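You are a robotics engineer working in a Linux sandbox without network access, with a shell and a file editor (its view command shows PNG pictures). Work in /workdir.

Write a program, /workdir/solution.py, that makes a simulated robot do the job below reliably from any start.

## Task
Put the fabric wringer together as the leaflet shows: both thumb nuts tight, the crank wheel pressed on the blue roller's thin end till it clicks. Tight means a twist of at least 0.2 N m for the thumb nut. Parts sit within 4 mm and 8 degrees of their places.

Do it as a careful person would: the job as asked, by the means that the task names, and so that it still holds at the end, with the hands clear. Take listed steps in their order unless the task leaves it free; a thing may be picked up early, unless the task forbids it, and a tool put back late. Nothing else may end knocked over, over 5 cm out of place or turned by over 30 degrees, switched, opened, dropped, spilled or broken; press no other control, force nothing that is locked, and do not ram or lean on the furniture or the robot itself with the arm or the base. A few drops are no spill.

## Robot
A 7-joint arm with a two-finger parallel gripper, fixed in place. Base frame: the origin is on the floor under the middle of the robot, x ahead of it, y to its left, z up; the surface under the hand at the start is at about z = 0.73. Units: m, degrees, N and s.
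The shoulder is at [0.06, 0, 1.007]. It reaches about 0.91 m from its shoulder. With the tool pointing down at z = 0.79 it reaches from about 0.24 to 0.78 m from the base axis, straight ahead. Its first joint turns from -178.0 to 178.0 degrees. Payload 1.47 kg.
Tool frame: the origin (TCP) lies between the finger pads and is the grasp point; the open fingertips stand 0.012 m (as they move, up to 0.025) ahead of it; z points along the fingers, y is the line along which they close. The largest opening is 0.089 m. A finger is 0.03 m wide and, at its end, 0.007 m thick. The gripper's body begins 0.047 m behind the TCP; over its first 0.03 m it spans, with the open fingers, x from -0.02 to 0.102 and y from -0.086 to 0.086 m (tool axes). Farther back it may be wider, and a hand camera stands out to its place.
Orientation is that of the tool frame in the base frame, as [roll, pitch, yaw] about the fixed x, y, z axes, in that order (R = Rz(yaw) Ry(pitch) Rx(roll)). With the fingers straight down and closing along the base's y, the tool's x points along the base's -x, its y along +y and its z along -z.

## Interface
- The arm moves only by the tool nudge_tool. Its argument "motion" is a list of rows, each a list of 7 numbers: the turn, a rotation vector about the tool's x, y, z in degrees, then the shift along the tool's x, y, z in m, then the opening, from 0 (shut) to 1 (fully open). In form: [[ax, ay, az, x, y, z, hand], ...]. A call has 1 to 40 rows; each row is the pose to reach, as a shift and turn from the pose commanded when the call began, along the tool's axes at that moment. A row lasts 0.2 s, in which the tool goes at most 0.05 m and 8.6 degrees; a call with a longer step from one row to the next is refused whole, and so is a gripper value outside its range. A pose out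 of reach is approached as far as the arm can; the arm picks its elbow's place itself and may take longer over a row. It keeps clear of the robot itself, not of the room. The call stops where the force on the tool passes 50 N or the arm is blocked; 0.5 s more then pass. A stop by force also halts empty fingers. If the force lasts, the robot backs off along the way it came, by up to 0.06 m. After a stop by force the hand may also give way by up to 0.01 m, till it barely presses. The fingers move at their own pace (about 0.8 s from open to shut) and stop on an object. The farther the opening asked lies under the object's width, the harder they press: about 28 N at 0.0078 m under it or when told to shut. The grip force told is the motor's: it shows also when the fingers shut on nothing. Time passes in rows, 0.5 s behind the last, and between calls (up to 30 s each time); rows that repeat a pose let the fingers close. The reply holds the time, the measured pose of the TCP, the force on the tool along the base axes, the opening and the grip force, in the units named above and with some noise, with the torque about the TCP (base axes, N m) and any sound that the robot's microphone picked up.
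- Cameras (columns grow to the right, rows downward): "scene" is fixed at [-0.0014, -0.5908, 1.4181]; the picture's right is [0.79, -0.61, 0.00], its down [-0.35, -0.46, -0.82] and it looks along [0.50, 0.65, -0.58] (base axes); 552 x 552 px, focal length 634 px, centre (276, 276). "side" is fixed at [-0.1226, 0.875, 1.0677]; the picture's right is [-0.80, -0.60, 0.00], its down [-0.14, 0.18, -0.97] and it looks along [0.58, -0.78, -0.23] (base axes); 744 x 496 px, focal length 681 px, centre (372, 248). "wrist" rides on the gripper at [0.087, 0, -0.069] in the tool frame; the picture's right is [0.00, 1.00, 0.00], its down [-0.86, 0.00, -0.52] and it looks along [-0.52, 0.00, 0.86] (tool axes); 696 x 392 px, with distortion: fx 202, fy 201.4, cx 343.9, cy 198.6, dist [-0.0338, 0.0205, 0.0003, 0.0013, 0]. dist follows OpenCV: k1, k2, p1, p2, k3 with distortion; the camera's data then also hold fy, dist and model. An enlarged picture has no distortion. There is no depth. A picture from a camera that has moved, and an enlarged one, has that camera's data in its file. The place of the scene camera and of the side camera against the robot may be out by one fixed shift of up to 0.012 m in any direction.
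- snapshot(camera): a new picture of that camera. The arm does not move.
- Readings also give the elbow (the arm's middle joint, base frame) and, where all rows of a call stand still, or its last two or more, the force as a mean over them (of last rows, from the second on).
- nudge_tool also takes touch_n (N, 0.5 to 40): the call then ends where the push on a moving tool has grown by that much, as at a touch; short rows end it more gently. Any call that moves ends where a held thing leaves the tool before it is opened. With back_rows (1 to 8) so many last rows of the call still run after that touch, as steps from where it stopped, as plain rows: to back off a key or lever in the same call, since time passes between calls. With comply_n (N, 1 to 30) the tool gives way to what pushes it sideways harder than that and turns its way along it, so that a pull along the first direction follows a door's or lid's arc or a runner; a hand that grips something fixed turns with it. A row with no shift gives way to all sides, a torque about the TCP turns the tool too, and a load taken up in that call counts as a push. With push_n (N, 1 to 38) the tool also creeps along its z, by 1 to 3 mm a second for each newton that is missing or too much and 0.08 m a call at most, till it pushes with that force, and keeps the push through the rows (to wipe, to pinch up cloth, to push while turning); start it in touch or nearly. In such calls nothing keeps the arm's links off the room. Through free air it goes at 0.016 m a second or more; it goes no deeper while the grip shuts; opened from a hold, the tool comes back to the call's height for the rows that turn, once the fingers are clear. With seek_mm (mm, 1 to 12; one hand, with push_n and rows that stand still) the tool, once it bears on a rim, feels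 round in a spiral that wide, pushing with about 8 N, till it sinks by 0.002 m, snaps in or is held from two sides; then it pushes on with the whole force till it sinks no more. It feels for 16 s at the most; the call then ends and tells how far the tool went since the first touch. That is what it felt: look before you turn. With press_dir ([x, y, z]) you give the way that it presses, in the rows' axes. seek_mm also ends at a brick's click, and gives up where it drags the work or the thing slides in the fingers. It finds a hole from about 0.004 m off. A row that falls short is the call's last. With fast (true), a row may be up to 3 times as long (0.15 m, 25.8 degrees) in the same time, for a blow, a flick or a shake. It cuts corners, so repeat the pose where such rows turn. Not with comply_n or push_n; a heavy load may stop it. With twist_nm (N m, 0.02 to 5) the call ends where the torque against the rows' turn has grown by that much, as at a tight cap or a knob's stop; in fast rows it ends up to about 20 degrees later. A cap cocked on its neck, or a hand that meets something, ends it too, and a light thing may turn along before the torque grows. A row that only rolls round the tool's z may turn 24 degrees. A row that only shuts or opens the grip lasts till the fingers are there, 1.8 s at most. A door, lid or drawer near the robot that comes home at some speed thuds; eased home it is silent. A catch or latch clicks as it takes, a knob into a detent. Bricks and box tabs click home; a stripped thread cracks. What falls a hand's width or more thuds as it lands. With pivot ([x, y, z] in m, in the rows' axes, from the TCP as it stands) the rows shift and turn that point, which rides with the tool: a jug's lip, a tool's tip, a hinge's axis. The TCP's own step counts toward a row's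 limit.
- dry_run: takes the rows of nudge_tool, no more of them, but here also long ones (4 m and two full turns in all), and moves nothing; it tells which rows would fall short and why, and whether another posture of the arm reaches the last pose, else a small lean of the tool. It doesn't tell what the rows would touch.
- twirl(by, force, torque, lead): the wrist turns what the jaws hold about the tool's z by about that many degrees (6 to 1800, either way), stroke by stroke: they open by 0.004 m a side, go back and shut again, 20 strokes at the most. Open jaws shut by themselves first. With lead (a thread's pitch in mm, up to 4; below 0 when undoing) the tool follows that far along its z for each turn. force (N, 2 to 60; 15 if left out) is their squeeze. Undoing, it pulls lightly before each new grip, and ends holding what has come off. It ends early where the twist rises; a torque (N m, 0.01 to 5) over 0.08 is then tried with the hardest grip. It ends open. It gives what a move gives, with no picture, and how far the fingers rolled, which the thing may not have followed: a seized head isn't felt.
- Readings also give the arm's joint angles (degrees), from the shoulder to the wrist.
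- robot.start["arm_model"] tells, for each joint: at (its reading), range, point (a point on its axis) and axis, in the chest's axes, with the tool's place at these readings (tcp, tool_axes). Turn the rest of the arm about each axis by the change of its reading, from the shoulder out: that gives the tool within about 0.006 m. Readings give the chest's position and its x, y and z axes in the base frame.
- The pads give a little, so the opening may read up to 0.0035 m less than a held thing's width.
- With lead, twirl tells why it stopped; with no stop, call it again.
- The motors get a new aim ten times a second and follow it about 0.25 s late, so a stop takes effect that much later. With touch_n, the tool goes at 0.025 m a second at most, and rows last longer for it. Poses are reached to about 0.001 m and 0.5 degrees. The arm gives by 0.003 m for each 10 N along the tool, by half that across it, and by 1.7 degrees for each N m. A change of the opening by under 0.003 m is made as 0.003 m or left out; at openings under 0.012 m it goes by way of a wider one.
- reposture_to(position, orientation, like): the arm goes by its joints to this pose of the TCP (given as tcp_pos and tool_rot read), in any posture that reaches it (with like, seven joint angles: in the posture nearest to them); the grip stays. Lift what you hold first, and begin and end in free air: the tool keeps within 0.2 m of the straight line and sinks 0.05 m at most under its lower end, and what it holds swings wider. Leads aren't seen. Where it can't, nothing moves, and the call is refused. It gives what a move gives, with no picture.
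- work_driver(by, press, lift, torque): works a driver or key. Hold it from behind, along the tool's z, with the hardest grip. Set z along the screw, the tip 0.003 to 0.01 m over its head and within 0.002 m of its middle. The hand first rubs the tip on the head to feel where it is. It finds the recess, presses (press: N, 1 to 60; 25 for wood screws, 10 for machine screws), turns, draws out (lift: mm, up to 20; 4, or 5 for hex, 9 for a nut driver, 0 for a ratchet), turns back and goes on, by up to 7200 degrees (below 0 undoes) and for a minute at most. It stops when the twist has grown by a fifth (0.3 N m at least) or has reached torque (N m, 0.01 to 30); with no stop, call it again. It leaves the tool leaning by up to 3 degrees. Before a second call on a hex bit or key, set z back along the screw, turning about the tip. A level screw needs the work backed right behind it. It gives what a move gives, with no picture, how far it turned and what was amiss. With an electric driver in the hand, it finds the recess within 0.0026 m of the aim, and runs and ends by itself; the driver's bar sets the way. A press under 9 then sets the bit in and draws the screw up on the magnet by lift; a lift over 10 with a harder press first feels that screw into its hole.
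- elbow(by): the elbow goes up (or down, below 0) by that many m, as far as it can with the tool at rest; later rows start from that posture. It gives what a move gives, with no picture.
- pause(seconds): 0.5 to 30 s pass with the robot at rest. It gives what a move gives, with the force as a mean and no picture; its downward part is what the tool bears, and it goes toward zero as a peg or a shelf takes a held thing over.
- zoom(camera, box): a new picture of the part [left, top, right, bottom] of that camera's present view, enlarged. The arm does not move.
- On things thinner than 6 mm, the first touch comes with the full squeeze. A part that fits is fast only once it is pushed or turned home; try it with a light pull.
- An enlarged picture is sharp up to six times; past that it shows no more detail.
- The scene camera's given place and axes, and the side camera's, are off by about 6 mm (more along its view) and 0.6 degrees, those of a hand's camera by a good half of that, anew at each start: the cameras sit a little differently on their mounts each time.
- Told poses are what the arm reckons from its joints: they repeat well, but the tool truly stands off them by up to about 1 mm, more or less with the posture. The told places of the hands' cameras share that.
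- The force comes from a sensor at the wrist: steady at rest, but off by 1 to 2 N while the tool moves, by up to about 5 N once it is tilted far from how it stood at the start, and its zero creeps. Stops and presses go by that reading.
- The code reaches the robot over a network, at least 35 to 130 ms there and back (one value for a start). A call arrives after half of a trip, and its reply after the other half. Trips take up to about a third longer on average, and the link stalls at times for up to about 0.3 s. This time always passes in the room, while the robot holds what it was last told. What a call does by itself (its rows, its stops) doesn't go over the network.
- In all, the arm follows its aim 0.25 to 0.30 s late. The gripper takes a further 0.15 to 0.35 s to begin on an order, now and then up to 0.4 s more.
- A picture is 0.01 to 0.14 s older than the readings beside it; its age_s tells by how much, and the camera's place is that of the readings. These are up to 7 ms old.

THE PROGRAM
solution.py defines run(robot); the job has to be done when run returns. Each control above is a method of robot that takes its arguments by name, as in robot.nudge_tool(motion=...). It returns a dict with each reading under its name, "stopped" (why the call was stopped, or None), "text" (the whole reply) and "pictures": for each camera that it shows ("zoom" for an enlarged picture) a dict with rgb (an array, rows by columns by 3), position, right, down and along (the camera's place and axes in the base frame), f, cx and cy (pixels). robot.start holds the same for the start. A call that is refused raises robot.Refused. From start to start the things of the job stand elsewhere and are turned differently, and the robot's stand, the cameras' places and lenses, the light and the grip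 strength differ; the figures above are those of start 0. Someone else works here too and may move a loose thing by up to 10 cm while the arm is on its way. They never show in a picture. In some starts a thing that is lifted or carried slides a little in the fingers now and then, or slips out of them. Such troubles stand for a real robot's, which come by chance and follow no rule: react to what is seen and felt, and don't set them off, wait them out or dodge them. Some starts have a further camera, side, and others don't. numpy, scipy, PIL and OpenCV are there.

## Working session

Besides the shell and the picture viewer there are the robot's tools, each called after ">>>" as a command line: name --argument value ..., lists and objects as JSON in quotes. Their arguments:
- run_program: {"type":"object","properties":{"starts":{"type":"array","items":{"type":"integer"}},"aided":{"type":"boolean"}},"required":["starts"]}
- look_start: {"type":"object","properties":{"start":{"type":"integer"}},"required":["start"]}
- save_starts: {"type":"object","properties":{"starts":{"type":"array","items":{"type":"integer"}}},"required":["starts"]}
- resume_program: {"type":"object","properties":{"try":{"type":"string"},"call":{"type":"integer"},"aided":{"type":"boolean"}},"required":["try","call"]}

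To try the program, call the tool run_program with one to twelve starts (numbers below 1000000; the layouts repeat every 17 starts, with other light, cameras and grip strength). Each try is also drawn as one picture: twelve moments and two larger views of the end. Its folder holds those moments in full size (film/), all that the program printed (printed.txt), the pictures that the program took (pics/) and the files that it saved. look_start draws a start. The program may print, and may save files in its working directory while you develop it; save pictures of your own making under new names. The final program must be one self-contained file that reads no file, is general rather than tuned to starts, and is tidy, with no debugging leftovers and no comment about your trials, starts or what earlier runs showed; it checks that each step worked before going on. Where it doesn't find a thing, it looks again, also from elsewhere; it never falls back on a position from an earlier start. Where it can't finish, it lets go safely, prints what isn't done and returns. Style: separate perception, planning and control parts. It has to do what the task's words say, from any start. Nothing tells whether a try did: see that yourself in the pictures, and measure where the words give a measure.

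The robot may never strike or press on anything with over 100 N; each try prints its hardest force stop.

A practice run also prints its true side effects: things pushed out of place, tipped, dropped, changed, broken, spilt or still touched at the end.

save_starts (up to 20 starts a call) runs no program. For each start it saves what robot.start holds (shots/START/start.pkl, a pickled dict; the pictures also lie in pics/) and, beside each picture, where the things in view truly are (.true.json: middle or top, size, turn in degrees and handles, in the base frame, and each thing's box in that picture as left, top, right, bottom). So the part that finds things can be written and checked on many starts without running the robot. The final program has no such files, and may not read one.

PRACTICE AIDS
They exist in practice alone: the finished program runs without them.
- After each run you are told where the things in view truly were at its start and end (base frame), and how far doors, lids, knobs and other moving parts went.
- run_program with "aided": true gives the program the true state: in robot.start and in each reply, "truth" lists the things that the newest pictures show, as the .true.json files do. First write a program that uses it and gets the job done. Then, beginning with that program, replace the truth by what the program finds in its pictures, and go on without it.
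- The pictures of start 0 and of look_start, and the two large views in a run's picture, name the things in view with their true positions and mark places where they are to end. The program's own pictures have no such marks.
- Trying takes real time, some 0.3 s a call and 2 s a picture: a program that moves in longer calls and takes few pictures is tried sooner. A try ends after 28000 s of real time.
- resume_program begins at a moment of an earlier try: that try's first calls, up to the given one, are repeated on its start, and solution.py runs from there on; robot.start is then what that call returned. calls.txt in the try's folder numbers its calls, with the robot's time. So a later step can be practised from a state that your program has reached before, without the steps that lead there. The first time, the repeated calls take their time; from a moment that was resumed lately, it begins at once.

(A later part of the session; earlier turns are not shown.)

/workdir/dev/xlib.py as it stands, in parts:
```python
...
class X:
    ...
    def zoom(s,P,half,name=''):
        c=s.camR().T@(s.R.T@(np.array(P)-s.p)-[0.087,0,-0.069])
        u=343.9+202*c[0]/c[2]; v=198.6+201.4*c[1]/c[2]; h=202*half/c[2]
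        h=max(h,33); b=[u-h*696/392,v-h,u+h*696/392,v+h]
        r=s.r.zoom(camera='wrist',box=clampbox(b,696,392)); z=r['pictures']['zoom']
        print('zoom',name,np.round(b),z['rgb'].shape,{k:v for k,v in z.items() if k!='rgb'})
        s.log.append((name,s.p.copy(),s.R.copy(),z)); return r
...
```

>>> run_program --starts '[102,104,105,108,109,112,114,116,117,118]'

```text
start 102: the program ran to its end; ended at 1246 s after 570 calls; force stops 0; side effects: none; picture: runs/046_start102/film.png
truly, at the start (base frame, m): wringer frame middle [0.499, 0.102, 0.819], turned -90.0 degrees; drip pan middle [0.438, -0.228, 0.747], turned -90.0 degrees; blue drive roller middle [0.489, 0.397, 0.764], turned 180.0 degrees; white roller middle [0.561, 0.407, 0.764], turned 180.0 degrees; top bar middle [0.389, 0.407, 0.745], turned -90.0 degrees; brass bearing middle [0.404, 0.214, 0.748], turned -45.0 degrees; pressure block middle [0.28, 0.197, 0.752], turned 60.0 degrees; red spring middle [0.292, 0.11, 0.749], turned -168.0 degrees; guide rod middle [0.523, -0.198, 0.757], turned 0.0 degrees; brass bearing middle [0.297, 0.074, 0.748], turned -68.0 degrees; pressure block middle [0.393, 0.116, 0.752], turned -91.0 degrees; red spring middle [0.482, -0.05, 0.749], turned -165.0 degrees; guide rod middle [0.571, -0.198, 0.757], turned 0.0 degrees; thumb nut middle [0.408, -0.019, 0.746], turned -84.0 degrees; thumb nut middle [0.343, -0.172, 0.746], turned -90.0 degrees; crank wheel middle [0.295, -0.039, 0.767], turned -177.0 degrees
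truly, at the end (base frame, m): wringer frame middle [0.499, 0.102, 0.819], turned -90.0 degrees; drip pan middle [0.498, 0.101, 0.76], turned 90.0 degrees; blue drive roller middle [0.499, 0.094, 0.791], turned -180.0 degrees; white roller middle [0.499, 0.103, 0.827], turned -180.0 degrees; top bar middle [0.499, 0.103, 0.879], turned -90.0 degrees; brass bearing middle [0.499, -0.002, 0.775], turned -90.0 degrees; pressure block middle [0.498, 0.208, 0.847], turned 90.0 degrees; red spring middle [0.497, -0.003, 0.862], turned 164.0 degrees; guide rod middle [0.545, 0.103, 0.809], turned -180.0 degrees; brass bearing middle [0.499, 0.208, 0.775], turned 90.0 degrees; pressure block middle [0.498, -0.002, 0.847], turned 90.0 degrees; guide rod middle [0.453, 0.102, 0.809], turned 0.0 degrees; thumb nut middle [0.481, 0.207, 0.892], turned 69.0 degrees; thumb nut middle [0.516, -0.003, 0.892], turned -92.0 degrees; crank wheel middle [0.5, -0.046, 0.791], turned 1.0 degrees; beige work board middle [0.454, 0.102, 0.734], turned -90.0 degrees
bearing: the part left the fingers
The wringer is assembled.

start 104: the program ran to its end; ended at 1349 s after 619 calls; force stops 0; side effects: none; picture: runs/046_start104/film.png
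truly, at the start (base frame, m): wringer frame middle [0.609, 0.076, 0.819], turned -179.0 degrees; drip pan middle [0.588, -0.34, 0.747], turned -91.0 degrees; blue drive roller middle [0.645, 0.285, 0.764], turned 179.0 degrees; white roller middle [0.717, 0.294, 0.764], turned 179.0 degrees; top bar middle [0.545, 0.296, 0.745], turned -91.0 degrees; brass bearing middle [0.45, 0.059, 0.748], turned 42.0 degrees; pressure block middle [0.451, 0.14, 0.752], turned -154.0 degrees; red spring middle [0.577, -0.177, 0.749], turned 109.0 degrees; guide rod middle [0.673, -0.311, 0.757], turned -1.0 degrees; brass bearing middle [0.56, -0.037, 0.748], turned -5.0 degrees; pressure block middle [0.642, -0.102, 0.752], turned 96.0 degrees; red spring middle [0.405, -0.127, 0.74], turned 167.0 degrees; guide rod middle [0.721, -0.311, 0.757], turned -1.0 degrees; thumb nut middle [0.541, -0.09, 0.746], turned 111.0 degrees; thumb nut middle [0.429, 0.002, 0.746], turned -61.0 degrees; crank wheel middle [0.487, -0.379, 0.767], turned -91.0 degrees
truly, at the end (base frame, m): wringer frame middle [0.61, 0.076, 0.819], turned -179.0 degrees; drip pan middle [0.609, 0.075, 0.76], turned 0.0 degrees; blue drive roller middle [0.601, 0.075, 0.791], turned 91.0 degrees; white roller middle [0.609, 0.075, 0.827], turned 91.0 degrees; top bar middle [0.611, 0.075, 0.879], turned -179.0 degrees; brass bearing middle [0.715, 0.076, 0.775], turned 1.0 degrees; pressure block middle [0.505, 0.074, 0.847], turned -179.0 degrees; red spring middle [0.715, 0.078, 0.862], turned -136.0 degrees; guide rod middle [0.611, 0.03, 0.809], turned 91.0 degrees; brass bearing middle [0.505, 0.076, 0.775], turned -179.0 degrees; pressure block middle [0.715, 0.077, 0.847], turned 0.0 degrees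; red spring middle [0.505, 0.074, 0.862], turned -75.0 degrees; guide rod middle [0.61, 0.122, 0.809], turned -89.0 degrees; thumb nut middle [0.714, 0.094, 0.892], turned 87.0 degrees; thumb nut middle [0.505, 0.057, 0.892], turned -99.0 degrees; crank wheel middle [0.462, 0.073, 0.791], turned -89.0 degrees
pressure block: it has slid in the fingers
pressure block: the part left the fingers
pressure block: it has slid in the fingers
pressure block: it has slid in the fingers
The wringer is assembled.

start 105: the program ran to its end; ended at 1182 s after 536 calls; force stops 0; side effects: none; picture: runs/046_start105/film.png
truly, at the start (base frame, m): wringer frame middle [0.437, 0.465, 0.819], turned -45.0 degrees; drip pan middle [0.628, 0.189, 0.747], turned -45.0 degrees; blue drive roller middle [0.221, 0.667, 0.764], turned -135.0 degrees; white roller middle [0.265, 0.725, 0.764], turned -135.0 degrees; top bar middle [0.144, 0.603, 0.745], turned -45.0 degrees; brass bearing middle [0.322, 0.276, 0.748], turned 129.0 degrees; pressure block middle [0.39, 0.204, 0.752], turned 25.0 degrees; red spring middle [0.243, 0.424, 0.749], turned -4.0 degrees; guide rod middle [0.667, 0.271, 0.757], turned 45.0 degrees; brass bearing middle [0.277, 0.338, 0.748], turned 147.0 degrees; pressure block middle [0.32, 0.364, 0.752], turned -51.0 degrees; red spring middle [0.442, 0.315, 0.749], turned -128.0 degrees; guide rod middle [0.701, 0.305, 0.757], turned 45.0 degrees; thumb nut middle [0.535, 0.325, 0.746], turned -50.0 degrees; thumb nut middle [0.521, 0.162, 0.746], turned -45.0 degrees; crank wheel middle [0.585, 0.091, 0.767], turned -45.0 degrees
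truly, at the end (base frame, m): wringer frame middle [0.435, 0.464, 0.819], turned -44.0 degrees; drip pan middle [0.435, 0.463, 0.76], turned 136.0 degrees; blue drive roller middle [0.442, 0.457, 0.791], turned -134.0 degrees; white roller middle [0.435, 0.464, 0.827], turned -134.0 degrees; top bar middle [0.434, 0.465, 0.879], turned -44.0 degrees; brass bearing middle [0.359, 0.538, 0.775], turned 135.0 degrees; pressure block middle [0.359, 0.537, 0.847], turned -44.0 degrees; red spring middle [0.359, 0.536, 0.862], turned -29.0 degrees; guide rod middle [0.467, 0.496, 0.809], turned 46.0 degrees; brass bearing middle [0.51, 0.391, 0.775], turned 136.0 degrees; pressure block middle [0.51, 0.391, 0.847], turned -44.0 degrees; red spring middle [0.511, 0.392, 0.862], turned -93.0 degrees; guide rod middle [0.403, 0.432, 0.809], turned 46.0 degrees; thumb nut middle [0.347, 0.524, 0.892], turned 32.0 degrees; thumb nut middle [0.523, 0.404, 0.892], turned -44.0 degrees; crank wheel middle [0.542, 0.36, 0.791], turned -134.0 degrees
The wringer is assembled.

start 108: the program ran to its end; ended at 1104 s after 498 calls; force stops 0; side effects: none; picture: runs/046_start108/film.png
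truly, at the start (base frame, m): wringer frame middle [0.543, -0.153, 0.819], turned -89.0 degrees; drip pan middle [0.486, -0.484, 0.747], turned -89.0 degrees; blue drive roller middle [0.53, 0.142, 0.764], turned -179.0 degrees; white roller middle [0.602, 0.152, 0.764], turned -179.0 degrees; top bar middle [0.43, 0.151, 0.745], turned -89.0 degrees; brass bearing middle [0.427, -0.189, 0.748], turned 89.0 degrees; pressure block middle [0.439, -0.125, 0.752], turned 39.0 degrees; red spring middle [0.393, -0.067, 0.749], turned -129.0 degrees; guide rod middle [0.571, -0.453, 0.757], turned 1.0 degrees; brass bearing middle [0.332, -0.007, 0.748], turned -7.0 degrees; pressure block middle [0.427, -0.288, 0.752], turned 140.0 degrees; red spring middle [0.352, -0.283, 0.749], turned 28.0 degrees; guide rod middle [0.619, -0.453, 0.757], turned 1.0 degrees; thumb nut middle [0.323, -0.205, 0.746], turned 52.0 degrees; thumb nut middle [0.416, -0.239, 0.746], turned 6.0 degrees; crank wheel middle [0.387, -0.525, 0.767], turned -89.0 degrees
truly, at the end (base frame, m): wringer frame middle [0.543, -0.153, 0.819], turned -89.0 degrees; drip pan middle [0.543, -0.154, 0.76], turned -90.0 degrees; blue drive roller middle [0.543, -0.162, 0.791], turned -179.0 degrees; white roller middle [0.544, -0.153, 0.827], turned 1.0 degrees; top bar middle [0.543, -0.154, 0.879], turned 91.0 degrees; brass bearing middle [0.542, -0.048, 0.775], turned 91.0 degrees; pressure block middle [0.544, -0.258, 0.847], turned 91.0 degrees; red spring middle [0.543, -0.048, 0.862], turned -117.0 degrees; guide rod middle [0.589, -0.153, 0.809], turned -179.0 degrees; brass bearing middle [0.544, -0.258, 0.775], turned -89.0 degrees; pressure block middle [0.543, -0.048, 0.847], turned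 91.0 degrees; red spring middle [0.543, -0.258, 0.862], turned 77.0 degrees; guide rod middle [0.498, -0.154, 0.809], turned 0.0 degrees; thumb nut middle [0.524, -0.048, 0.892], turned 73.0 degrees; thumb nut middle [0.561, -0.258, 0.892], turned -8.0 degrees; crank wheel middle [0.545, -0.302, 0.791], turned 1.0 degrees
crank wheel: it doesn't click
The wringer is assembled.

start 109: the program ran to its end; ended at 1270 s after 596 calls; force stops 0; side effects: none; picture: runs/046_start109/film.png
truly, at the start (base frame, m): wringer frame middle [0.403, -0.302, 0.819], turned -136.0 degrees; drip pan middle [0.124, -0.489, 0.747], turned -136.0 degrees; blue drive roller middle [0.608, -0.09, 0.764], turned 134.0 degrees; white roller middle [0.665, -0.135, 0.764], turned 134.0 degrees; top bar middle [0.545, -0.011, 0.745], turned -136.0 degrees; brass bearing middle [0.172, -0.23, 0.748], turned 180.0 degrees; pressure block middle [0.317, -0.249, 0.752], turned -104.0 degrees; red spring middle [0.351, -0.012, 0.737], turned -136.0 degrees; guide rod middle [0.205, -0.529, 0.757], turned -46.0 degrees; brass bearing middle [0.275, -0.295, 0.748], turned 144.0 degrees; pressure block middle [0.227, -0.181, 0.752], turned 41.0 degrees; red spring middle [0.385, -0.172, 0.749], turned 128.0 degrees; guide rod middle [0.238, -0.564, 0.757], turned -46.0 degrees; thumb nut middle [0.23, -0.356, 0.746], turned 83.0 degrees; thumb nut middle [0.26, -0.134, 0.746], turned -102.0 degrees; crank wheel middle [0.026, -0.445, 0.767], turned -136.0 degrees
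truly, at the end (base frame, m): wringer frame middle [0.403, -0.302, 0.819], turned -136.0 degrees; drip pan middle [0.404, -0.303, 0.76], turned 44.0 degrees; blue drive roller middle [0.397, -0.308, 0.791], turned 134.0 degrees; white roller middle [0.404, -0.303, 0.827], turned 134.0 degrees; top bar middle [0.403, -0.302, 0.879], turned -136.0 degrees; brass bearing middle [0.328, -0.375, 0.775], turned -136.0 degrees; pressure block middle [0.479, -0.229, 0.847], turned 44.0 degrees; red spring middle [0.479, -0.229, 0.862], turned -97.0 degrees; guide rod middle [0.435, -0.335, 0.809], turned 134.0 degrees; brass bearing middle [0.478, -0.228, 0.775], turned 44.0 degrees; pressure block middle [0.328, -0.375, 0.847], turned 44.0 degrees; red spring middle [0.328, -0.375, 0.862], turned 71.0 degrees; guide rod middle [0.371, -0.269, 0.809], turned -46.0 degrees; thumb nut middle [0.34, -0.388, 0.892], turned 134.0 degrees; thumb nut middle [0.466, -0.217, 0.892], turned -111.0 degrees; crank wheel middle [0.297, -0.405, 0.791], turned -46.0 degrees
top bar: the part left the fingers
thumb nut: it has slid in the fingers
The wringer is assembled.

start 112: the program ran to its end; ended at 1213 s after 523 calls; force stops 0; side effects: none; picture: runs/046_start112/film.png
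truly, at the start (base frame, m): wringer frame middle [0.477, 0.431, 0.819], turned -45.0 degrees; drip pan middle [0.666, 0.155, 0.747], turned -45.0 degrees; blue drive roller middle [0.262, 0.634, 0.764], turned -135.0 degrees; white roller middle [0.306, 0.692, 0.764], turned -135.0 degrees; top bar middle [0.184, 0.571, 0.745], turned -45.0 degrees; brass bearing middle [0.345, 0.434, 0.748], turned -169.0 degrees; pressure block middle [0.307, 0.472, 0.752], turned 139.0 degrees; red spring middle [0.415, 0.336, 0.749], turned 64.0 degrees; guide rod middle [0.706, 0.236, 0.757], turned 45.0 degrees; brass bearing middle [0.435, 0.162, 0.748], turned -165.0 degrees; pressure block middle [0.349, 0.267, 0.752], turned -176.0 degrees; red spring middle [0.305, 0.326, 0.749], turned -7.0 degrees; guide rod middle [0.74, 0.269, 0.757], turned 45.0 degrees; thumb nut middle [0.377, 0.374, 0.746], turned 179.0 degrees; thumb nut middle [0.559, 0.128, 0.746], turned -45.0 degrees; crank wheel middle [0.623, 0.056, 0.767], turned -45.0 degrees
truly, at the end (base frame, m): wringer frame middle [0.477, 0.431, 0.819], turned -45.0 degrees; drip pan middle [0.476, 0.432, 0.76], turned 135.0 degrees; blue drive roller middle [0.482, 0.425, 0.791], turned -135.0 degrees; white roller middle [0.477, 0.432, 0.827], turned -135.0 degrees; top bar middle [0.476, 0.431, 0.879], turned -45.0 degrees; brass bearing middle [0.55, 0.357, 0.775], turned 134.0 degrees; pressure block middle [0.403, 0.506, 0.847], turned 135.0 degrees; red spring middle [0.402, 0.506, 0.862], turned 23.0 degrees; guide rod middle [0.509, 0.463, 0.809], turned 45.0 degrees; brass bearing middle [0.402, 0.506, 0.775], turned 135.0 degrees; pressure block middle [0.55, 0.357, 0.847], turned 135.0 degrees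; red spring middle [0.55, 0.356, 0.862], turned -8.0 degrees; guide rod middle [0.444, 0.399, 0.809], turned 45.0 degrees; thumb nut middle [0.563, 0.369, 0.892], turned 87.0 degrees; thumb nut middle [0.391, 0.494, 0.892], turned -37.0 degrees; crank wheel middle [0.581, 0.326, 0.791], turned -135.0 degrees
bearing: the fingers didn't close on the part
bearing: it isn't where it was seen
The wringer is assembled.

start 114: the program ran to its end; ended at 1614 s after 836 calls; force stops 0; side effects: none; picture: runs/046_start114/film.png
truly, at the start (base frame, m): wringer frame middle [0.494, 0.342, 0.819], turned 41.0 degrees; drip pan middle [0.628, 0.119, 0.747], turned -45.0 degrees; blue drive roller middle [0.221, 0.596, 0.764], turned -135.0 degrees; white roller middle [0.265, 0.654, 0.764], turned -135.0 degrees; top bar middle [0.144, 0.532, 0.745], turned -45.0 degrees; brass bearing middle [0.269, 0.371, 0.748], turned -42.0 degrees; pressure block middle [0.363, 0.419, 0.752], turned -179.0 degrees; red spring middle [0.377, 0.185, 0.749], turned -125.0 degrees; guide rod middle [0.667, 0.2, 0.757], turned 45.0 degrees; brass bearing middle [0.332, 0.344, 0.748], turned 23.0 degrees; pressure block middle [0.294, 0.404, 0.752], turned 28.0 degrees; red spring middle [0.521, 0.231, 0.749], turned 146.0 degrees; guide rod middle [0.701, 0.234, 0.757], turned 45.0 degrees; thumb nut middle [0.237, 0.308, 0.746], turned 175.0 degrees; thumb nut middle [0.521, 0.091, 0.746], turned -45.0 degrees; crank wheel middle [0.585, 0.02, 0.767], turned -45.0 degrees
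truly, at the end (base frame, m): wringer frame middle [0.468, 0.317, 0.819], turned 43.0 degrees; drip pan middle [0.467, 0.316, 0.76], turned 43.0 degrees; blue drive roller middle [0.477, 0.324, 0.791], turned -47.0 degrees; white roller middle [0.469, 0.319, 0.827], turned 132.0 degrees; top bar middle [0.468, 0.318, 0.879], turned -137.0 degrees; brass bearing middle [0.546, 0.388, 0.775], turned -137.0 degrees; pressure block middle [0.546, 0.388, 0.848], turned 43.0 degrees; red spring middle [0.546, 0.388, 0.862], turned 173.0 degrees; guide rod middle [0.438, 0.351, 0.809], turned -47.0 degrees; brass bearing middle [0.391, 0.245, 0.775], turned 43.0 degrees; pressure block middle [0.391, 0.246, 0.847], turned -137.0 degrees; red spring middle [0.391, 0.245, 0.862], turned 63.0 degrees; guide rod middle [0.5, 0.284, 0.809], turned 133.0 degrees; thumb nut middle [0.403, 0.233, 0.892], turned 136.0 degrees; thumb nut middle [0.534, 0.401, 0.892], turned -45.0 degrees; crank wheel middle [0.579, 0.419, 0.791], turned -47.0 degrees
top bar: the part left the fingers
crank wheel: it isn't in its place
crank wheel: it is nowhere to be seen
crank wheel: it is nowhere to be seen
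crank wheel: it is nowhere to be seen
crank wheel: it is nowhere to be seen
crank wheel: it is nowhere to be seen
crank wheel: it is nowhere to be seen
crank wheel: it is nowhere to be seen
Not fitted: crank wheel

start 116: the program ran to its end; ended at 1458 s after 694 calls; force stops 0; side effects: none; picture: runs/046_start116/film.png
truly, at the start (base frame, m): wringer frame middle [0.474, 0.442, 0.819], turned -44.0 degrees; drip pan middle [0.668, 0.168, 0.747], turned -44.0 degrees; blue drive roller middle [0.256, 0.641, 0.764], turned -134.0 degrees; white roller middle [0.299, 0.699, 0.764], turned -134.0 degrees; top bar middle [0.179, 0.576, 0.745], turned -44.0 degrees; brass bearing middle [0.239, 0.435, 0.748], turned -81.0 degrees; pressure block middle [0.35, 0.287, 0.752], turned 154.0 degrees; red spring middle [0.547, 0.302, 0.749], turned 76.0 degrees; guide rod middle [0.706, 0.25, 0.757], turned 46.0 degrees; brass bearing middle [0.459, 0.318, 0.748], turned -99.0 degrees; pressure block middle [0.316, 0.44, 0.752], turned -125.0 degrees; red spring middle [0.317, 0.324, 0.749], turned 6.0 degrees; guide rod middle [0.74, 0.284, 0.757], turned 46.0 degrees; thumb nut middle [0.364, 0.216, 0.743], turned 132.0 degrees; thumb nut middle [0.429, 0.178, 0.746], turned 55.0 degrees; crank wheel middle [0.627, 0.069, 0.767], turned -44.0 degrees
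truly, at the end (base frame, m): wringer frame middle [0.474, 0.442, 0.819], turned -44.0 degrees; drip pan middle [0.475, 0.442, 0.76], turned 136.0 degrees; blue drive roller middle [0.481, 0.435, 0.791], turned -134.0 degrees; white roller middle [0.475, 0.442, 0.827], turned -134.0 degrees; top bar middle [0.473, 0.442, 0.879], turned -44.0 degrees; brass bearing middle [0.55, 0.368, 0.775], turned -45.0 degrees; pressure block middle [0.55, 0.368, 0.847], turned 136.0 degrees; red spring middle [0.399, 0.515, 0.862], turned -172.0 degrees; guide rod middle [0.506, 0.474, 0.809], turned 46.0 degrees; brass bearing middle [0.399, 0.515, 0.775], turned -44.0 degrees; pressure block middle [0.399, 0.514, 0.847], turned 136.0 degrees; red spring middle [0.549, 0.368, 0.862], turned 1.0 degrees; guide rod middle [0.442, 0.409, 0.809], turned 46.0 degrees; thumb nut middle [0.387, 0.503, 0.892], turned 172.0 degrees; thumb nut middle [0.562, 0.381, 0.892], turned 55.0 degrees; crank wheel middle [0.581, 0.337, 0.791], turned -134.0 degrees
bearing: the part left the fingers
bearing: the fingers didn't close on the part
bearing: it isn't where it was seen
bearing: it has slid in the fingers
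bearing: the part left the fingers
The wringer is assembled.

start 117: the program ran to its end; ended at 1171 s after 533 calls; force stops 0; side effects: none; picture: runs/046_start117/film.png
truly, at the start (base frame, m): wringer frame middle [0.402, 0.501, 0.819], turned -45.0 degrees; drip pan middle [0.593, 0.225, 0.747], turned -45.0 degrees; blue drive roller middle [0.186, 0.702, 0.764], turned -135.0 degrees; white roller middle [0.23, 0.76, 0.764], turned -135.0 degrees; top bar middle [0.108, 0.639, 0.745], turned -45.0 degrees; brass bearing middle [0.269, 0.356, 0.748], turned 133.0 degrees; pressure block middle [0.296, 0.32, 0.752], turned 166.0 degrees; red spring middle [0.126, 0.461, 0.749], turned -169.0 degrees; guide rod middle [0.632, 0.306, 0.757], turned 45.0 degrees; brass bearing middle [0.36, 0.26, 0.748], turned -53.0 degrees; pressure block middle [0.269, 0.487, 0.752], turned 128.0 degrees; red spring middle [0.419, 0.319, 0.749], turned 9.0 degrees; guide rod middle [0.665, 0.34, 0.757], turned 45.0 degrees; thumb nut middle [0.313, 0.454, 0.746], turned -58.0 degrees; thumb nut middle [0.486, 0.197, 0.746], turned -45.0 degrees; crank wheel middle [0.55, 0.126, 0.767], turned -45.0 degrees
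truly, at the end (base frame, m): wringer frame middle [0.402, 0.501, 0.819], turned -45.0 degrees; drip pan middle [0.395, 0.505, 0.763], turned 135.0 degrees; blue drive roller middle [0.408, 0.494, 0.791], turned -135.0 degrees; white roller middle [0.402, 0.502, 0.827], turned -135.0 degrees; top bar middle [0.402, 0.502, 0.879], turned -45.0 degrees; brass bearing middle [0.476, 0.426, 0.775], turned -45.0 degrees; pressure block middle [0.476, 0.426, 0.847], turned 135.0 degrees; red spring middle [0.327, 0.574, 0.862], turned 149.0 degrees; guide rod middle [0.433, 0.534, 0.809], turned 45.0 degrees; brass bearing middle [0.328, 0.575, 0.775], turned -45.0 degrees; pressure block middle [0.327, 0.575, 0.847], turned -45.0 degrees; red spring middle [0.475, 0.426, 0.862], turned 31.0 degrees; guide rod middle [0.369, 0.469, 0.809], turned 45.0 degrees; thumb nut middle [0.315, 0.562, 0.892], turned 141.0 degrees; thumb nut middle [0.488, 0.439, 0.892], turned -45.0 degrees; crank wheel middle [0.506, 0.395, 0.791], turned 45.0 degrees
bearing: the fingers didn't close on the part
bearing: it isn't where it was seen
The wringer is assembled.

start 118: the program ran to its end; ended at 1202 s after 560 calls; force stops 0; side effects: none; picture: runs/046_start118/film.png
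truly, at the start (base frame, m): wringer frame middle [0.464, 0.313, 0.819], turned -46.0 degrees; drip pan middle [0.652, 0.035, 0.747], turned -46.0 degrees; blue drive roller middle [0.251, 0.517, 0.764], turned -136.0 degrees; white roller middle [0.295, 0.575, 0.764], turned -136.0 degrees; top bar middle [0.172, 0.455, 0.745], turned -46.0 degrees; brass bearing middle [0.219, 0.264, 0.748], turned 54.0 degrees; pressure block middle [0.421, 0.066, 0.752], turned -129.0 degrees; red spring middle [0.318, 0.312, 0.749], turned -164.0 degrees; guide rod middle [0.692, 0.116, 0.757], turned 44.0 degrees; brass bearing middle [0.379, 0.108, 0.748], turned 56.0 degrees; pressure block middle [0.26, 0.304, 0.752], turned 61.0 degrees; red spring middle [0.462, 0.168, 0.749], turned 22.0 degrees; guide rod middle [0.726, 0.15, 0.757], turned 44.0 degrees; thumb nut middle [0.558, 0.188, 0.746], turned -149.0 degrees; thumb nut middle [0.321, 0.127, 0.742], turned 90.0 degrees; crank wheel middle [0.608, -0.063, 0.767], turned -46.0 degrees
truly, at the end (base frame, m): wringer frame middle [0.464, 0.313, 0.819], turned -46.0 degrees; drip pan middle [0.464, 0.313, 0.76], turned -46.0 degrees; blue drive roller middle [0.47, 0.307, 0.791], turned -136.0 degrees; white roller middle [0.465, 0.314, 0.827], turned 44.0 degrees; top bar middle [0.465, 0.312, 0.879], turned 134.0 degrees; brass bearing middle [0.537, 0.237, 0.775], turned -46.0 degrees; pressure block middle [0.537, 0.238, 0.847], turned -46.0 degrees; red spring middle [0.537, 0.238, 0.862], turned 153.0 degrees; guide rod middle [0.496, 0.345, 0.809], turned -136.0 degrees; brass bearing middle [0.39, 0.388, 0.775], turned 134.0 degrees; pressure block middle [0.39, 0.388, 0.847], turned 134.0 degrees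; red spring middle [0.39, 0.387, 0.862], turned 59.0 degrees; guide rod middle [0.431, 0.281, 0.809], turned 44.0 degrees; thumb nut middle [0.55, 0.25, 0.892], turned -111.0 degrees; thumb nut middle [0.378, 0.376, 0.892], turned -42.0 degrees; crank wheel middle [0.567, 0.207, 0.791], turned 44.0 degrees
frame: the frame doesn't show as expected
The wringer is assembled.
```

```bash
cd /workdir; cat src/60_scout.py; ls runs/046_start117 runs/046_start117/film; sed -n 1,90p runs/046_start117/calls.txt | awk '{printf "%s:%s:%s ", $1,$2,$4}'
```

```text
# ======================================================================================
# The job
# ======================================================================================

TABLE_HEIGHT = 0.73


class Scout:
    """Takes the hand camera to where things can be seen, and keeps the bench up to date."""

    # Where to look for parts: how far behind the frame, and how far to its left.
    STATIONS = [(-0.06, -0.27), (-0.08, 0), (-0.06, 0.27), (0.05, 0.15), (0.05, -0.15),
                (-0.22, -0.15), (-0.22, 0.15), (-0.05, 0.5), (-0.05, -0.5)]

    def __init__(self, hand, camera):
        self.hand, self.arm, self.camera = hand, hand.arm, camera
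        self.planner, self.bench = hand.planner, hand.planner.bench
        self.shoulder = self.planner.kinematics.shoulder
        self.doubted = []

    def look(self, points):
        return self.camera.look(self.arm.tool, points)

    def look_around(self, centre, radius):
        return self.look(centre + radius * np.array([X, Y, -X, -Y]) @ self.arm.tool[:3, :3].T)

    def look_at_load(self, points=()):
        """A view of the load and the points, the tool's pose, and what may hide the load."""
        tool = self.arm.tool
        view = self.look([*apply(tool, self.hand.load.surroundings(0.012)), *points])
        return view, tool, [self.hand.body(), *self.bench.wringer()]

    def on_bench(self, azimuth, radius):
        """The point of the mat's plane at that azimuth and distance from the shoulder."""
        return self.shoulder * (1, 1, 0) + radius * turn(Z, azimuth) @ X + self.bench.height * Z

    def stand(self, point, yaw, distance, aside=15, lean=0):
        tool = viewpoint(self.camera, point, yaw, distance, aside, lean)
        self.hand.travel(self.hand.free_pose(tool))

    def screens(self, without=None):
        """All that may hide a part from the hand camera."""
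        return [*self.hand.bodies(), *self.bench.wringer(), (ARROW_PATCHES, self.bench.frame),
                *(item.body for item in self.bench.loose if item is not without)]

    # The frame

    def frame_near(self, centre, span):
        """The frame's pose, if it shows around a point from where the hand stands."""
        centre = centre * (1, 1, 0) + self.bench.height * Z
        view = self.look_around(centre + 0.05 * Z, span / 2)
        found = sifted(find(view, [FRAME], centre, span + 0.1, self.hand.bodies()))
        return found[0].pose if found else None

    def find_frame(self):
        """Looks over the table from high up till it has seen the frame."""
        first = heading(self.arm.tool[:3, 3] - self.shoulder)
        for azimuth in np.clip(first + np.array([0, 45, -45, 90, -90]), -130, 130):
            centre = self.on_bench(azimuth, 0.45)
            self.hand.swing(viewpoint(self.camera, centre, azimuth, 0.46, 20, 15))
            view = self.look_around(centre, 1.0)
            green, table = view.colours["green"], view.colours["table"]
            for spot in colour_spots(view, FRAME, green, table, centre, 1.4)[:2]:
                self.stand(spot, heading(spot - self.shoulder), 0.37, 20, 15)
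                frame = self.frame_near(spot, 0.4)
                if frame is not None:
                    return frame
        raise Setback("the frame is nowhere to be seen")

    def calibrate(self, frame):
        """Looks at the frame from three sides, to learn the camera's mount and the frame's pose."""
        looks = []
        for yaw in crosswise(frame) + np.array([75, 0, -75]):
            self.stand(frame[:3, 3], yaw, 0.34, 12)
            view = self.look(Item(FRAME, frame).surroundings(0.02))
            looks.append((view, self.hand.body()))
        frame = self.camera.calibrate(looks, frame)
        if frame is None:
            raise Setback("the frame doesn't show as expected")
        self.bench.place_frame(frame, frame[2, 3])

    def feel_floor(self):
        """Sets the fingertips down in the frame's middle; returns how high over its base."""
        frame, height = self.bench.frame, BASE_PLATE[5] * MM + fingertip(0.02)
        touch = pose(apply(frame, height * Z), downward(crosswise(frame)))
        self.arm.opening = 0.02
        self.hand.travel(shifted(touch, 0.18 * Z))
        if not (self.arm.feel(shifted(touch, 0.02 * Z), 5)
                or self.arm.feel(shifted(touch, -0.02 * Z), 3, 0.003)):
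            raise Setback("the frame isn't where it was seen")
        return self.arm.tool[2, 3] - touch[2, 3]

    def touch_base(self):
        """Feels for the frame's base plate, which tells the height that the pictures leave open."""
        error = self.feel_floor()
        self.hand.move(shifted(self.arm.aim, 0.18 * Z))
        self.camera.lower(-error)
        self.bench.place_frame(self.bench.frame, self.bench.height + error)

    def fit_frame(self, view, guess, spread, reach, added=()):
        """The frame fitted to a view; added are (kind, seat) pairs taken to be fitted too."""
        fitted = [*self.bench.fitted, *added]
        capped = any(kind is BAR for kind, _ in fitted)
        seen = Item(CAPPED_FRAME if capped else FRAME, self.bench.on_mat(guess))
        for reach in (reach, 2 * MM):
            parts = [(kind.room, seen.pose @ at) for kind, at in fitted if kind is not BAR]
            seen = refine(seen, [view], spread, reach, [[*self.hand.bodies(), *parts]])
        seen.merit += 0.08 * capped
        return seen

    def track_frame(self, view, added=()):
        """Measures the frame's pose anew.  Returns False if it fails to show where it ought to."""
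        frame, spread = self.bench.frame, (4, 4, 1, 0, 0, 0.05)
        seen = self.fit_frame(view, frame, spread, 4 * MM, added)
        if seen.share < 0.08:
            return True
        for offset in (Y, -Y, X, -X) if seen.merit < 0.7 else ():
            other = self.fit_frame(view, frame @ pose(2 * MM * offset), spread, 2 * MM, added)
            if other.merit > seen.merit + 0.05:
                seen = other
        if seen.merit > 0.44:
            self.bench.frame = seen.pose
        return seen.merit > 0.44

    def refind_frame(self):
        """Looks for a frame that may have been moved, from one side after another."""
        frame = self.bench.frame
        near = frames_under_bar if self.bench.capped else frames_near
        for yaw in crosswise(frame) + np.array([0, 35, -35]):
            self.stand(frame[:3, 3], yaw, 0.40, 15, 10)
            view = self.look_around(frame[:3, 3], 0.24)
            seen = max((self.fit_frame(view, guess, (7, 7, 1, 0, 0, 3), 7 * MM)
                        for guess in [frame, *near(view, frame)]), key=lambda i: i.merit)
            if seen.merit > 0.5:
                self.bench.frame = seen.pose
                return
        raise Setback("the frame is nowhere to be seen")

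    # The loose parts

    def record(self, found):
        """Adds what has been found to the known parts, with little trust where there was doubt."""
        found = sifted(found)
        for item in found:
            doubts = sum(np.hypot(*(item.middle - other.middle)[:2]) < 0.02
                         for other in self.doubted if other.kind is item.kind)
            if doubts:
                item.merit = min(item.merit, 0.4 + 0.01 / doubts)
        self.bench.take_in(found)

    def note(self, view, kinds, centre, span):
        """Records the parts that a view shows on the table, the large ones first."""
        for group in ([k for k in kinds if k in LONG_KINDS], [k for k in kinds if k is WHEEL],
                      [k for k in kinds if k in SMALL_KINDS and k is not WHEEL]):
            known = [*self.hand.bodies(), *self.bench.wringer(),
                     *(i.body for i in self.bench.loose
                       if i.merit > 0.55 and i.kind.solid.radius > 0.035 and i.kind not in group)]
            self.record(find(view, group, centre, span, known))

    def survey(self, kinds, least=0, first=None):
        """Looks down from one station after another till enough parts of these kinds are known."""
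        frame, outward = self.bench.frame[:3, 3], self.bench.outward
        stations = list(frame + np.array(self.STATIONS) @ (outward, np.cross(Z, outward)))
        sought = [kind for kind in LONG_KINDS if kind in kinds]
        sought += [kind for kind in SMALL_KINDS if self.bench.wanted(kind)]
        for item in self.bench.loose:
            item.stale = item.kind in sought
        for count, centre in enumerate(stations if first is None else [first, *stations]):
            if count >= least and not any(self.bench.lacks(kind) for kind in kinds):
                return
            yaw = heading(outward + unit((centre - self.shoulder) * (1, 1, 0)) / 2)
            tool = self.planner.within_reach(viewpoint(self.camera, centre, yaw, 0.42, 15, 15),
                                             self.hand.cloud())
            if tool is not None:
                self.hand.travel(tool)
                self.note(self.look_around(centre, 0.22), sought, centre, 0.8)

    def search_wringer(self, kind):
        """Looks from both sides for a small part that has fallen into the wringer or onto it."""
        frame = self.bench.frame
        for side in ENDS:
            point = apply(frame, side * 0.04 * Y)
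            self.stand(point, crosswise(frame), 0.32, 5)
            view = self.look(Item(FRAME, frame).surroundings(0.02))
            centres = [frame[:3, 3] * (1, 1, 0) + level * Z for level in self.bench.levels()]
            self.record([item for centre in centres
                         for item in find(view, [kind], centre, 0.3, self.screens(), props=PROPS)
                         if self.bench.bears(item)])

    def search(self, kind):
        """Looks for a part where the hand is, then all over the table, then in the wringer."""
        self.survey([kind], first=self.bench.on_mat(self.arm.tool)[:3, 3])
        if kind in SMALL_KINDS and self.bench.lacks(kind):
            self.search_wringer(kind)

    def doubt(self, item):
        """Forgets a part; whatever is seen in its place again will be the last choice."""
        self.bench.loose.remove(item)
        self.doubted.append(item)

    def share_seen(self, item, tool):
        """How much of an item the wringer leaves to be seen from a pose of the tool."""
        return Sighting.of(self.camera.at(tool), *item.body, screens=self.bench.wringer()).share

    def ranked(self, options):
        """The tool poses of (cost, pose) pairs that the arm reaches, the best first."""
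        costs, tools = zip(*options)
        costs = self.planner.efforts(tools, 0.02) / 4 + costs
        return [tools[index] for index in np.argsort(costs) if np.isfinite(costs[index])]

    def beside(self, item, outlook):
        """Tool poses near an outlook that give a second view of an item, the best first."""
        cloud, options = self.hand.cloud(), []
        for offset, cost in ((0.075 * Y, 0), (-0.075 * Y, 0), (-0.08 * X, 0.3)):
            tool = shifted(outlook, outlook[:3, :3] @ offset * (1, 1, 0))
            tool = self.planner.cleared(tool, cloud)
            cost += 2 * gap_between(tool, self.arm.tool)[0] + 4 * (tool - outlook)[2, 3]
            options.append((cost - 3 * self.share_seen(item, tool), tool))
        return self.ranked(options)

    def confirm(self, item, outlook):
        """Measures a loose part from an outlook and from beside it; forgets it if it's gone."""
        views, screens = [], []
        for tool in [*self.beside(item, outlook)[:1], outlook]:
            self.hand.travel(tool)
            views.append(self.look(item.surroundings(0.025)))
            screens.append(self.screens(item))
        props = PROPS if self.bench.in_frame(item) else ()
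        seen = locate(item, views, screens, self.bench.level_under(item), props)
        if seen is None or seen.kind is not item.kind:
            self.doubt(item)
            self.bench.take_in([seen] if seen else [])
            raise Setback("it isn't where it was seen")
        item.pose, item.merit = seen.nearest_likeness(item.pose), max(seen.merit, 0.9)
        item.seen_closely = True
        for other in self.bench.loose:
            if other is not item:
                self.touch_up(other, views[-1])

    def touch_up(self, item, view):
        """Corrects the pose of a loose part that happens to show well in a view."""
        if view.shows(view.project(item.surroundings(0))).all():
            again = refine(item, [view], (2, 2, 0.5, 0, 0, 4), 3 * MM, [self.screens(item)])
            if again.merit > 0.6 and again.share > 0.7:
                item.pose = again.pose

    def vantages(self, item):
        """Tool poses from which much of a part in or by the wringer shows, the best first."""
        cloud, here, options = self.hand.cloud(), heading(self.arm.tool[:3, 0]), []
        middle = self.bench.frame[:3, 3] * (1, 1, 0) + item.middle * Z
        if item.kind in LONG_KINDS:
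            yaws = heading(item.anchor()[:3, 1]) + np.array([0, -25, 25, 180, 155, 205])
            stands = itertools.product(yaws, (0,), (26, 10, -3))
        else:
            stands = itertools.product(here + np.array([0, 90, -90, 180]), (0, 0.7), (15,))
        for yaw, inward, aside in stands:
            point = item.middle + inward * (middle - item.middle)
            tool = self.planner.cleared(viewpoint(self.camera, point, yaw, 0.22, aside), cloud)
            cost = abs(wrap(yaw - here)) / 300 + inward / 10 - aside / 200
            options.append((cost - 2 * self.share_seen(item, tool), tool))
        return self.ranked(options)

    def inspect(self, item):
        """Measures a loose part from where it shows well."""
        self.confirm(item, [*self.vantages(item), self.arm.aim][0])

    def sight_fitted(self, step):
        """How surely the part of a step shows in its seat, and where else it seems to be caught."""
        kind, seat, looks = step.kind, step.seats[0], []
        for tool in self.vantages(Item(kind, self.bench.frame @ seat))[:3]:
            self.hand.travel(tool)
            view = self.look(Item(kind, self.bench.frame @ seat).surroundings(0.04))
            self.track_frame(view, [(kind, seat)])
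            frame, screens = self.bench.frame, [*self.hand.bodies(), *self.bench.wringer()]
            seated = recognise(Item(kind, frame @ seat), view, screens, step.play)
            amiss = max((recognise(Item(kind, frame @ at), view, screens, (2, 2, 1.5, 3, 3, 3))
                         for at in step.mishaps()), key=lambda item: item.merit)
            looks.append((seated, amiss))
            lead = sum(seated.merit + 0.12 - amiss.merit for seated, amiss in looks)
            if seated.merit > 0.6 and lead > 0:
                break
        seated, amiss = (max(items, key=lambda item: item.merit) for items in zip(*looks))
        return seated.merit, amiss if lead < 0 and amiss.merit > 0.55 else None
runs/046_start117:
calls.txt
film
film.png
pics
printed.txt
solution.py

runs/046_start117/film:
00_0s.png
01_47s.png
02_89s.png
03_113s.png
04_167s.png
05_235s.png
06_334s.png
07_464s.png
08_667s.png
09_808s.png
10_1007s.png
11_1171s.png
1:3.8:reposture_to 2:3.9:zoom 3:4.3:dry_run 4:7.7:nudge_tool 5:7.8:zoom 6:8.2:dry_run 7:11.8:nudge_tool 8:11.8:zoom 9:11.9:dry_run 10:15.5:nudge_tool 11:15.7:zoom 12:15.8:dry_run 13:19.8:nudge_tool 14:19.8:zoom 15:20.7:dry_run 16:25.7:nudge_tool 17:32.6:nudge_tool 18:34.9:nudge_tool 19:36.8:nudge_tool 20:36.9:dry_run 21:40.7:nudge_tool 22:40.8:zoom 23:44.0:dry_run 24:47.4:nudge_tool 25:47.4:zoom 26:51.3:dry_run 27:54.7:nudge_tool 28:54.7:zoom 29:58.0:dry_run 30:65.0:nudge_tool 31:65.0:zoom 32:65.1:dry_run 33:66.9:nudge_tool 34:66.9:zoom 35:67.5:dry_run 36:69.0:nudge_tool 37:70.0:nudge_tool 38:71.8:nudge_tool 39:73.7:nudge_tool 40:73.7:zoom 41:75.2:nudge_tool 42:75.4:dry_run 43:81.2:nudge_tool 44:82.8:nudge_tool 45:82.8:zoom 46:88.6:nudge_tool 47:89.8:nudge_tool 48:90.6:nudge_tool 49:92.2:nudge_tool 50:93.4:nudge_tool 51:94.6:nudge_tool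 52:95.7:nudge_tool 53:95.8:dry_run 54:99.8:nudge_tool 55:106.8:nudge_tool 56:108.7:nudge_tool 57:112.7:nudge_tool 58:113.5:nudge_tool 59:113.6:dry_run 60:116.2:nudge_tool 61:123.1:nudge_tool 62:125.0:nudge_tool 63:131.0:nudge_tool 64:132.0:nudge_tool 65:132.8:nudge_tool 66:133.1:dry_run 67:135.1:nudge_tool 68:135.1:zoom 69:139.2:dry_run 70:142.6:nudge_tool 71:142.6:zoom 72:142.7:dry_run 73:144.7:nudge_tool 74:144.8:zoom 75:145.8:dry_run 76:147.3:nudge_tool 77:148.3:nudge_tool 78:150.3:nudge_tool 79:151.7:nudge_tool 80:153.2:nudge_tool 81:154.3:nudge_tool 82:157.5:dry_run 83:159.5:nudge_tool 84:159.6:zoom 85:159.7:dry_run 86:161.6:nudge_tool 87:161.7:zoom 88:162.3:dry_run 89:164.7:nudge_tool 90:164.8:zoom 
```

View /workdir/runs/046_start117/film.png

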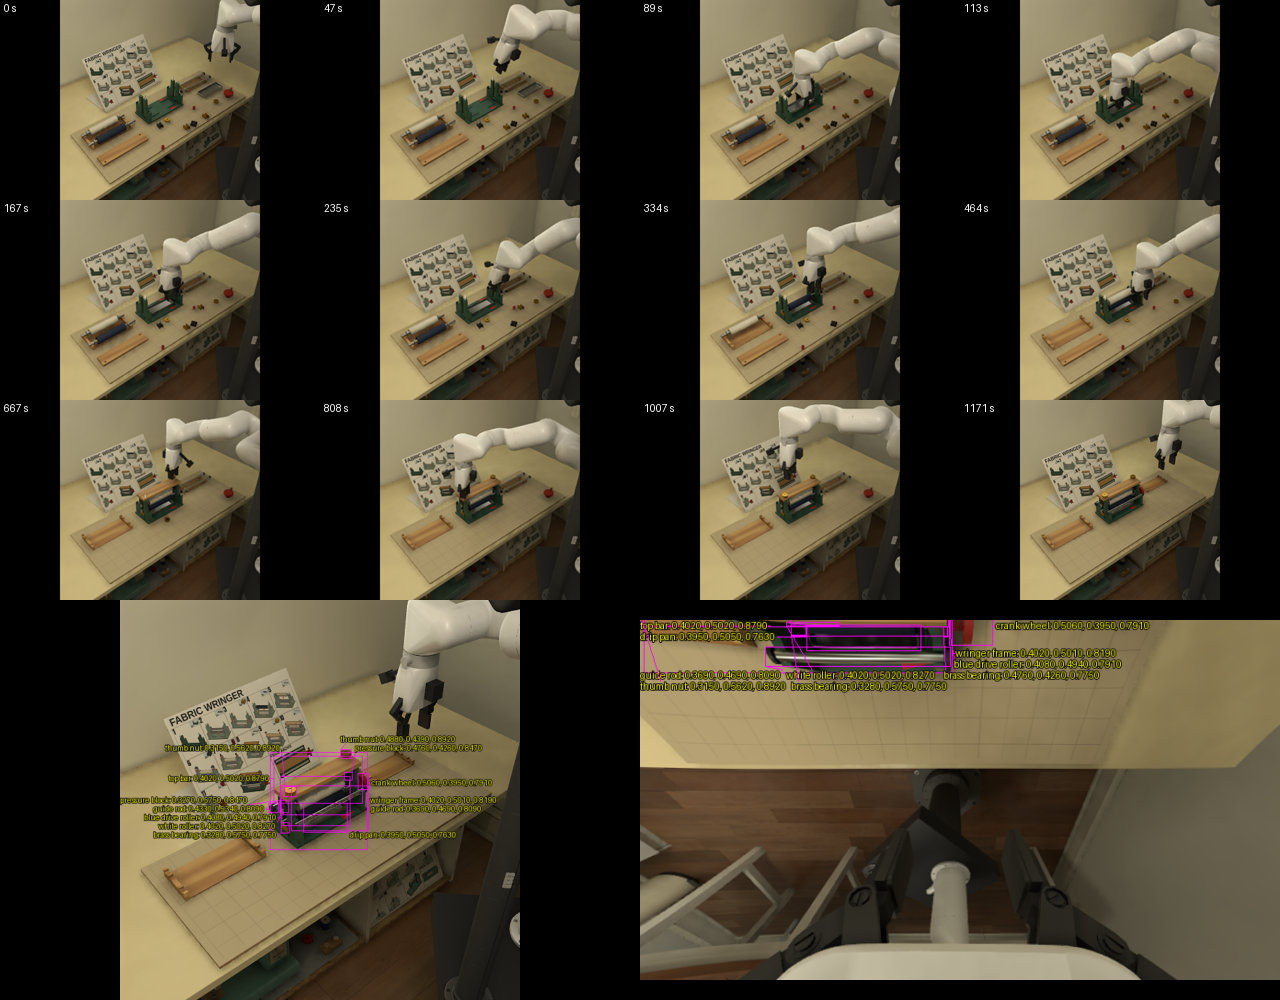

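```bash
cd /workdir; ls runs/046_start117/pics | head -40 | tr '\n' ' '; python - <<'X'
from PIL import Image
import glob
fs=sorted(glob.glob('runs/046_start117/pics/*zoom.png'))
print(len(fs), fs[8:14])
ims=[Image.open(f).convert('RGB') for f in fs[9:13]]
print([i.size for i in ims])
W=Image.new('RGB',(1400,900))
for k,i in enumerate(ims):
    i.thumbnail((700,450)); W.paste(i,((k%2)*700,(k//2)*450))
W.save('/tmp/a.png')
X
```

```text
000_scene.json 000_scene.png 000_side.json 000_side.png 000_wrist.json 000_wrist.png 002_zoom.json 002_zoom.png 006_zoom.json 006_zoom.png 009_zoom.json 009_zoom.png 013_zoom.json 013_zoom.png 016_zoom.json 016_zoom.png 027_zoom.json 027_zoom.png 031_zoom.json 031_zoom.png 035_zoom.json 035_zoom.png 039_zoom.json 039_zoom.png 042_zoom.json 042_zoom.png 049_zoom.json 049_zoom.png 056_zoom.json 056_zoom.png 086_zoom.json 086_zoom.png 090_zoom.json 090_zoom.png 093_zoom.json 093_zoom.png 105_zoom.json 105_zoom.png 108_zoom.json 108_zoom.png 108 ['runs/046_start117/pics/039_zoom.png', 'runs/046_start117/pics/042_zoom.png', 'runs/046_start117/pics/049_zoom.png', 'runs/046_start117/pics/056_zoom.png', 'runs/046_start117/pics/086_zoom.png', 'runs/046_start117/pics/090_zoom.png']
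[(696, 390), (696, 390), (696, 390), (696, 390)]
```

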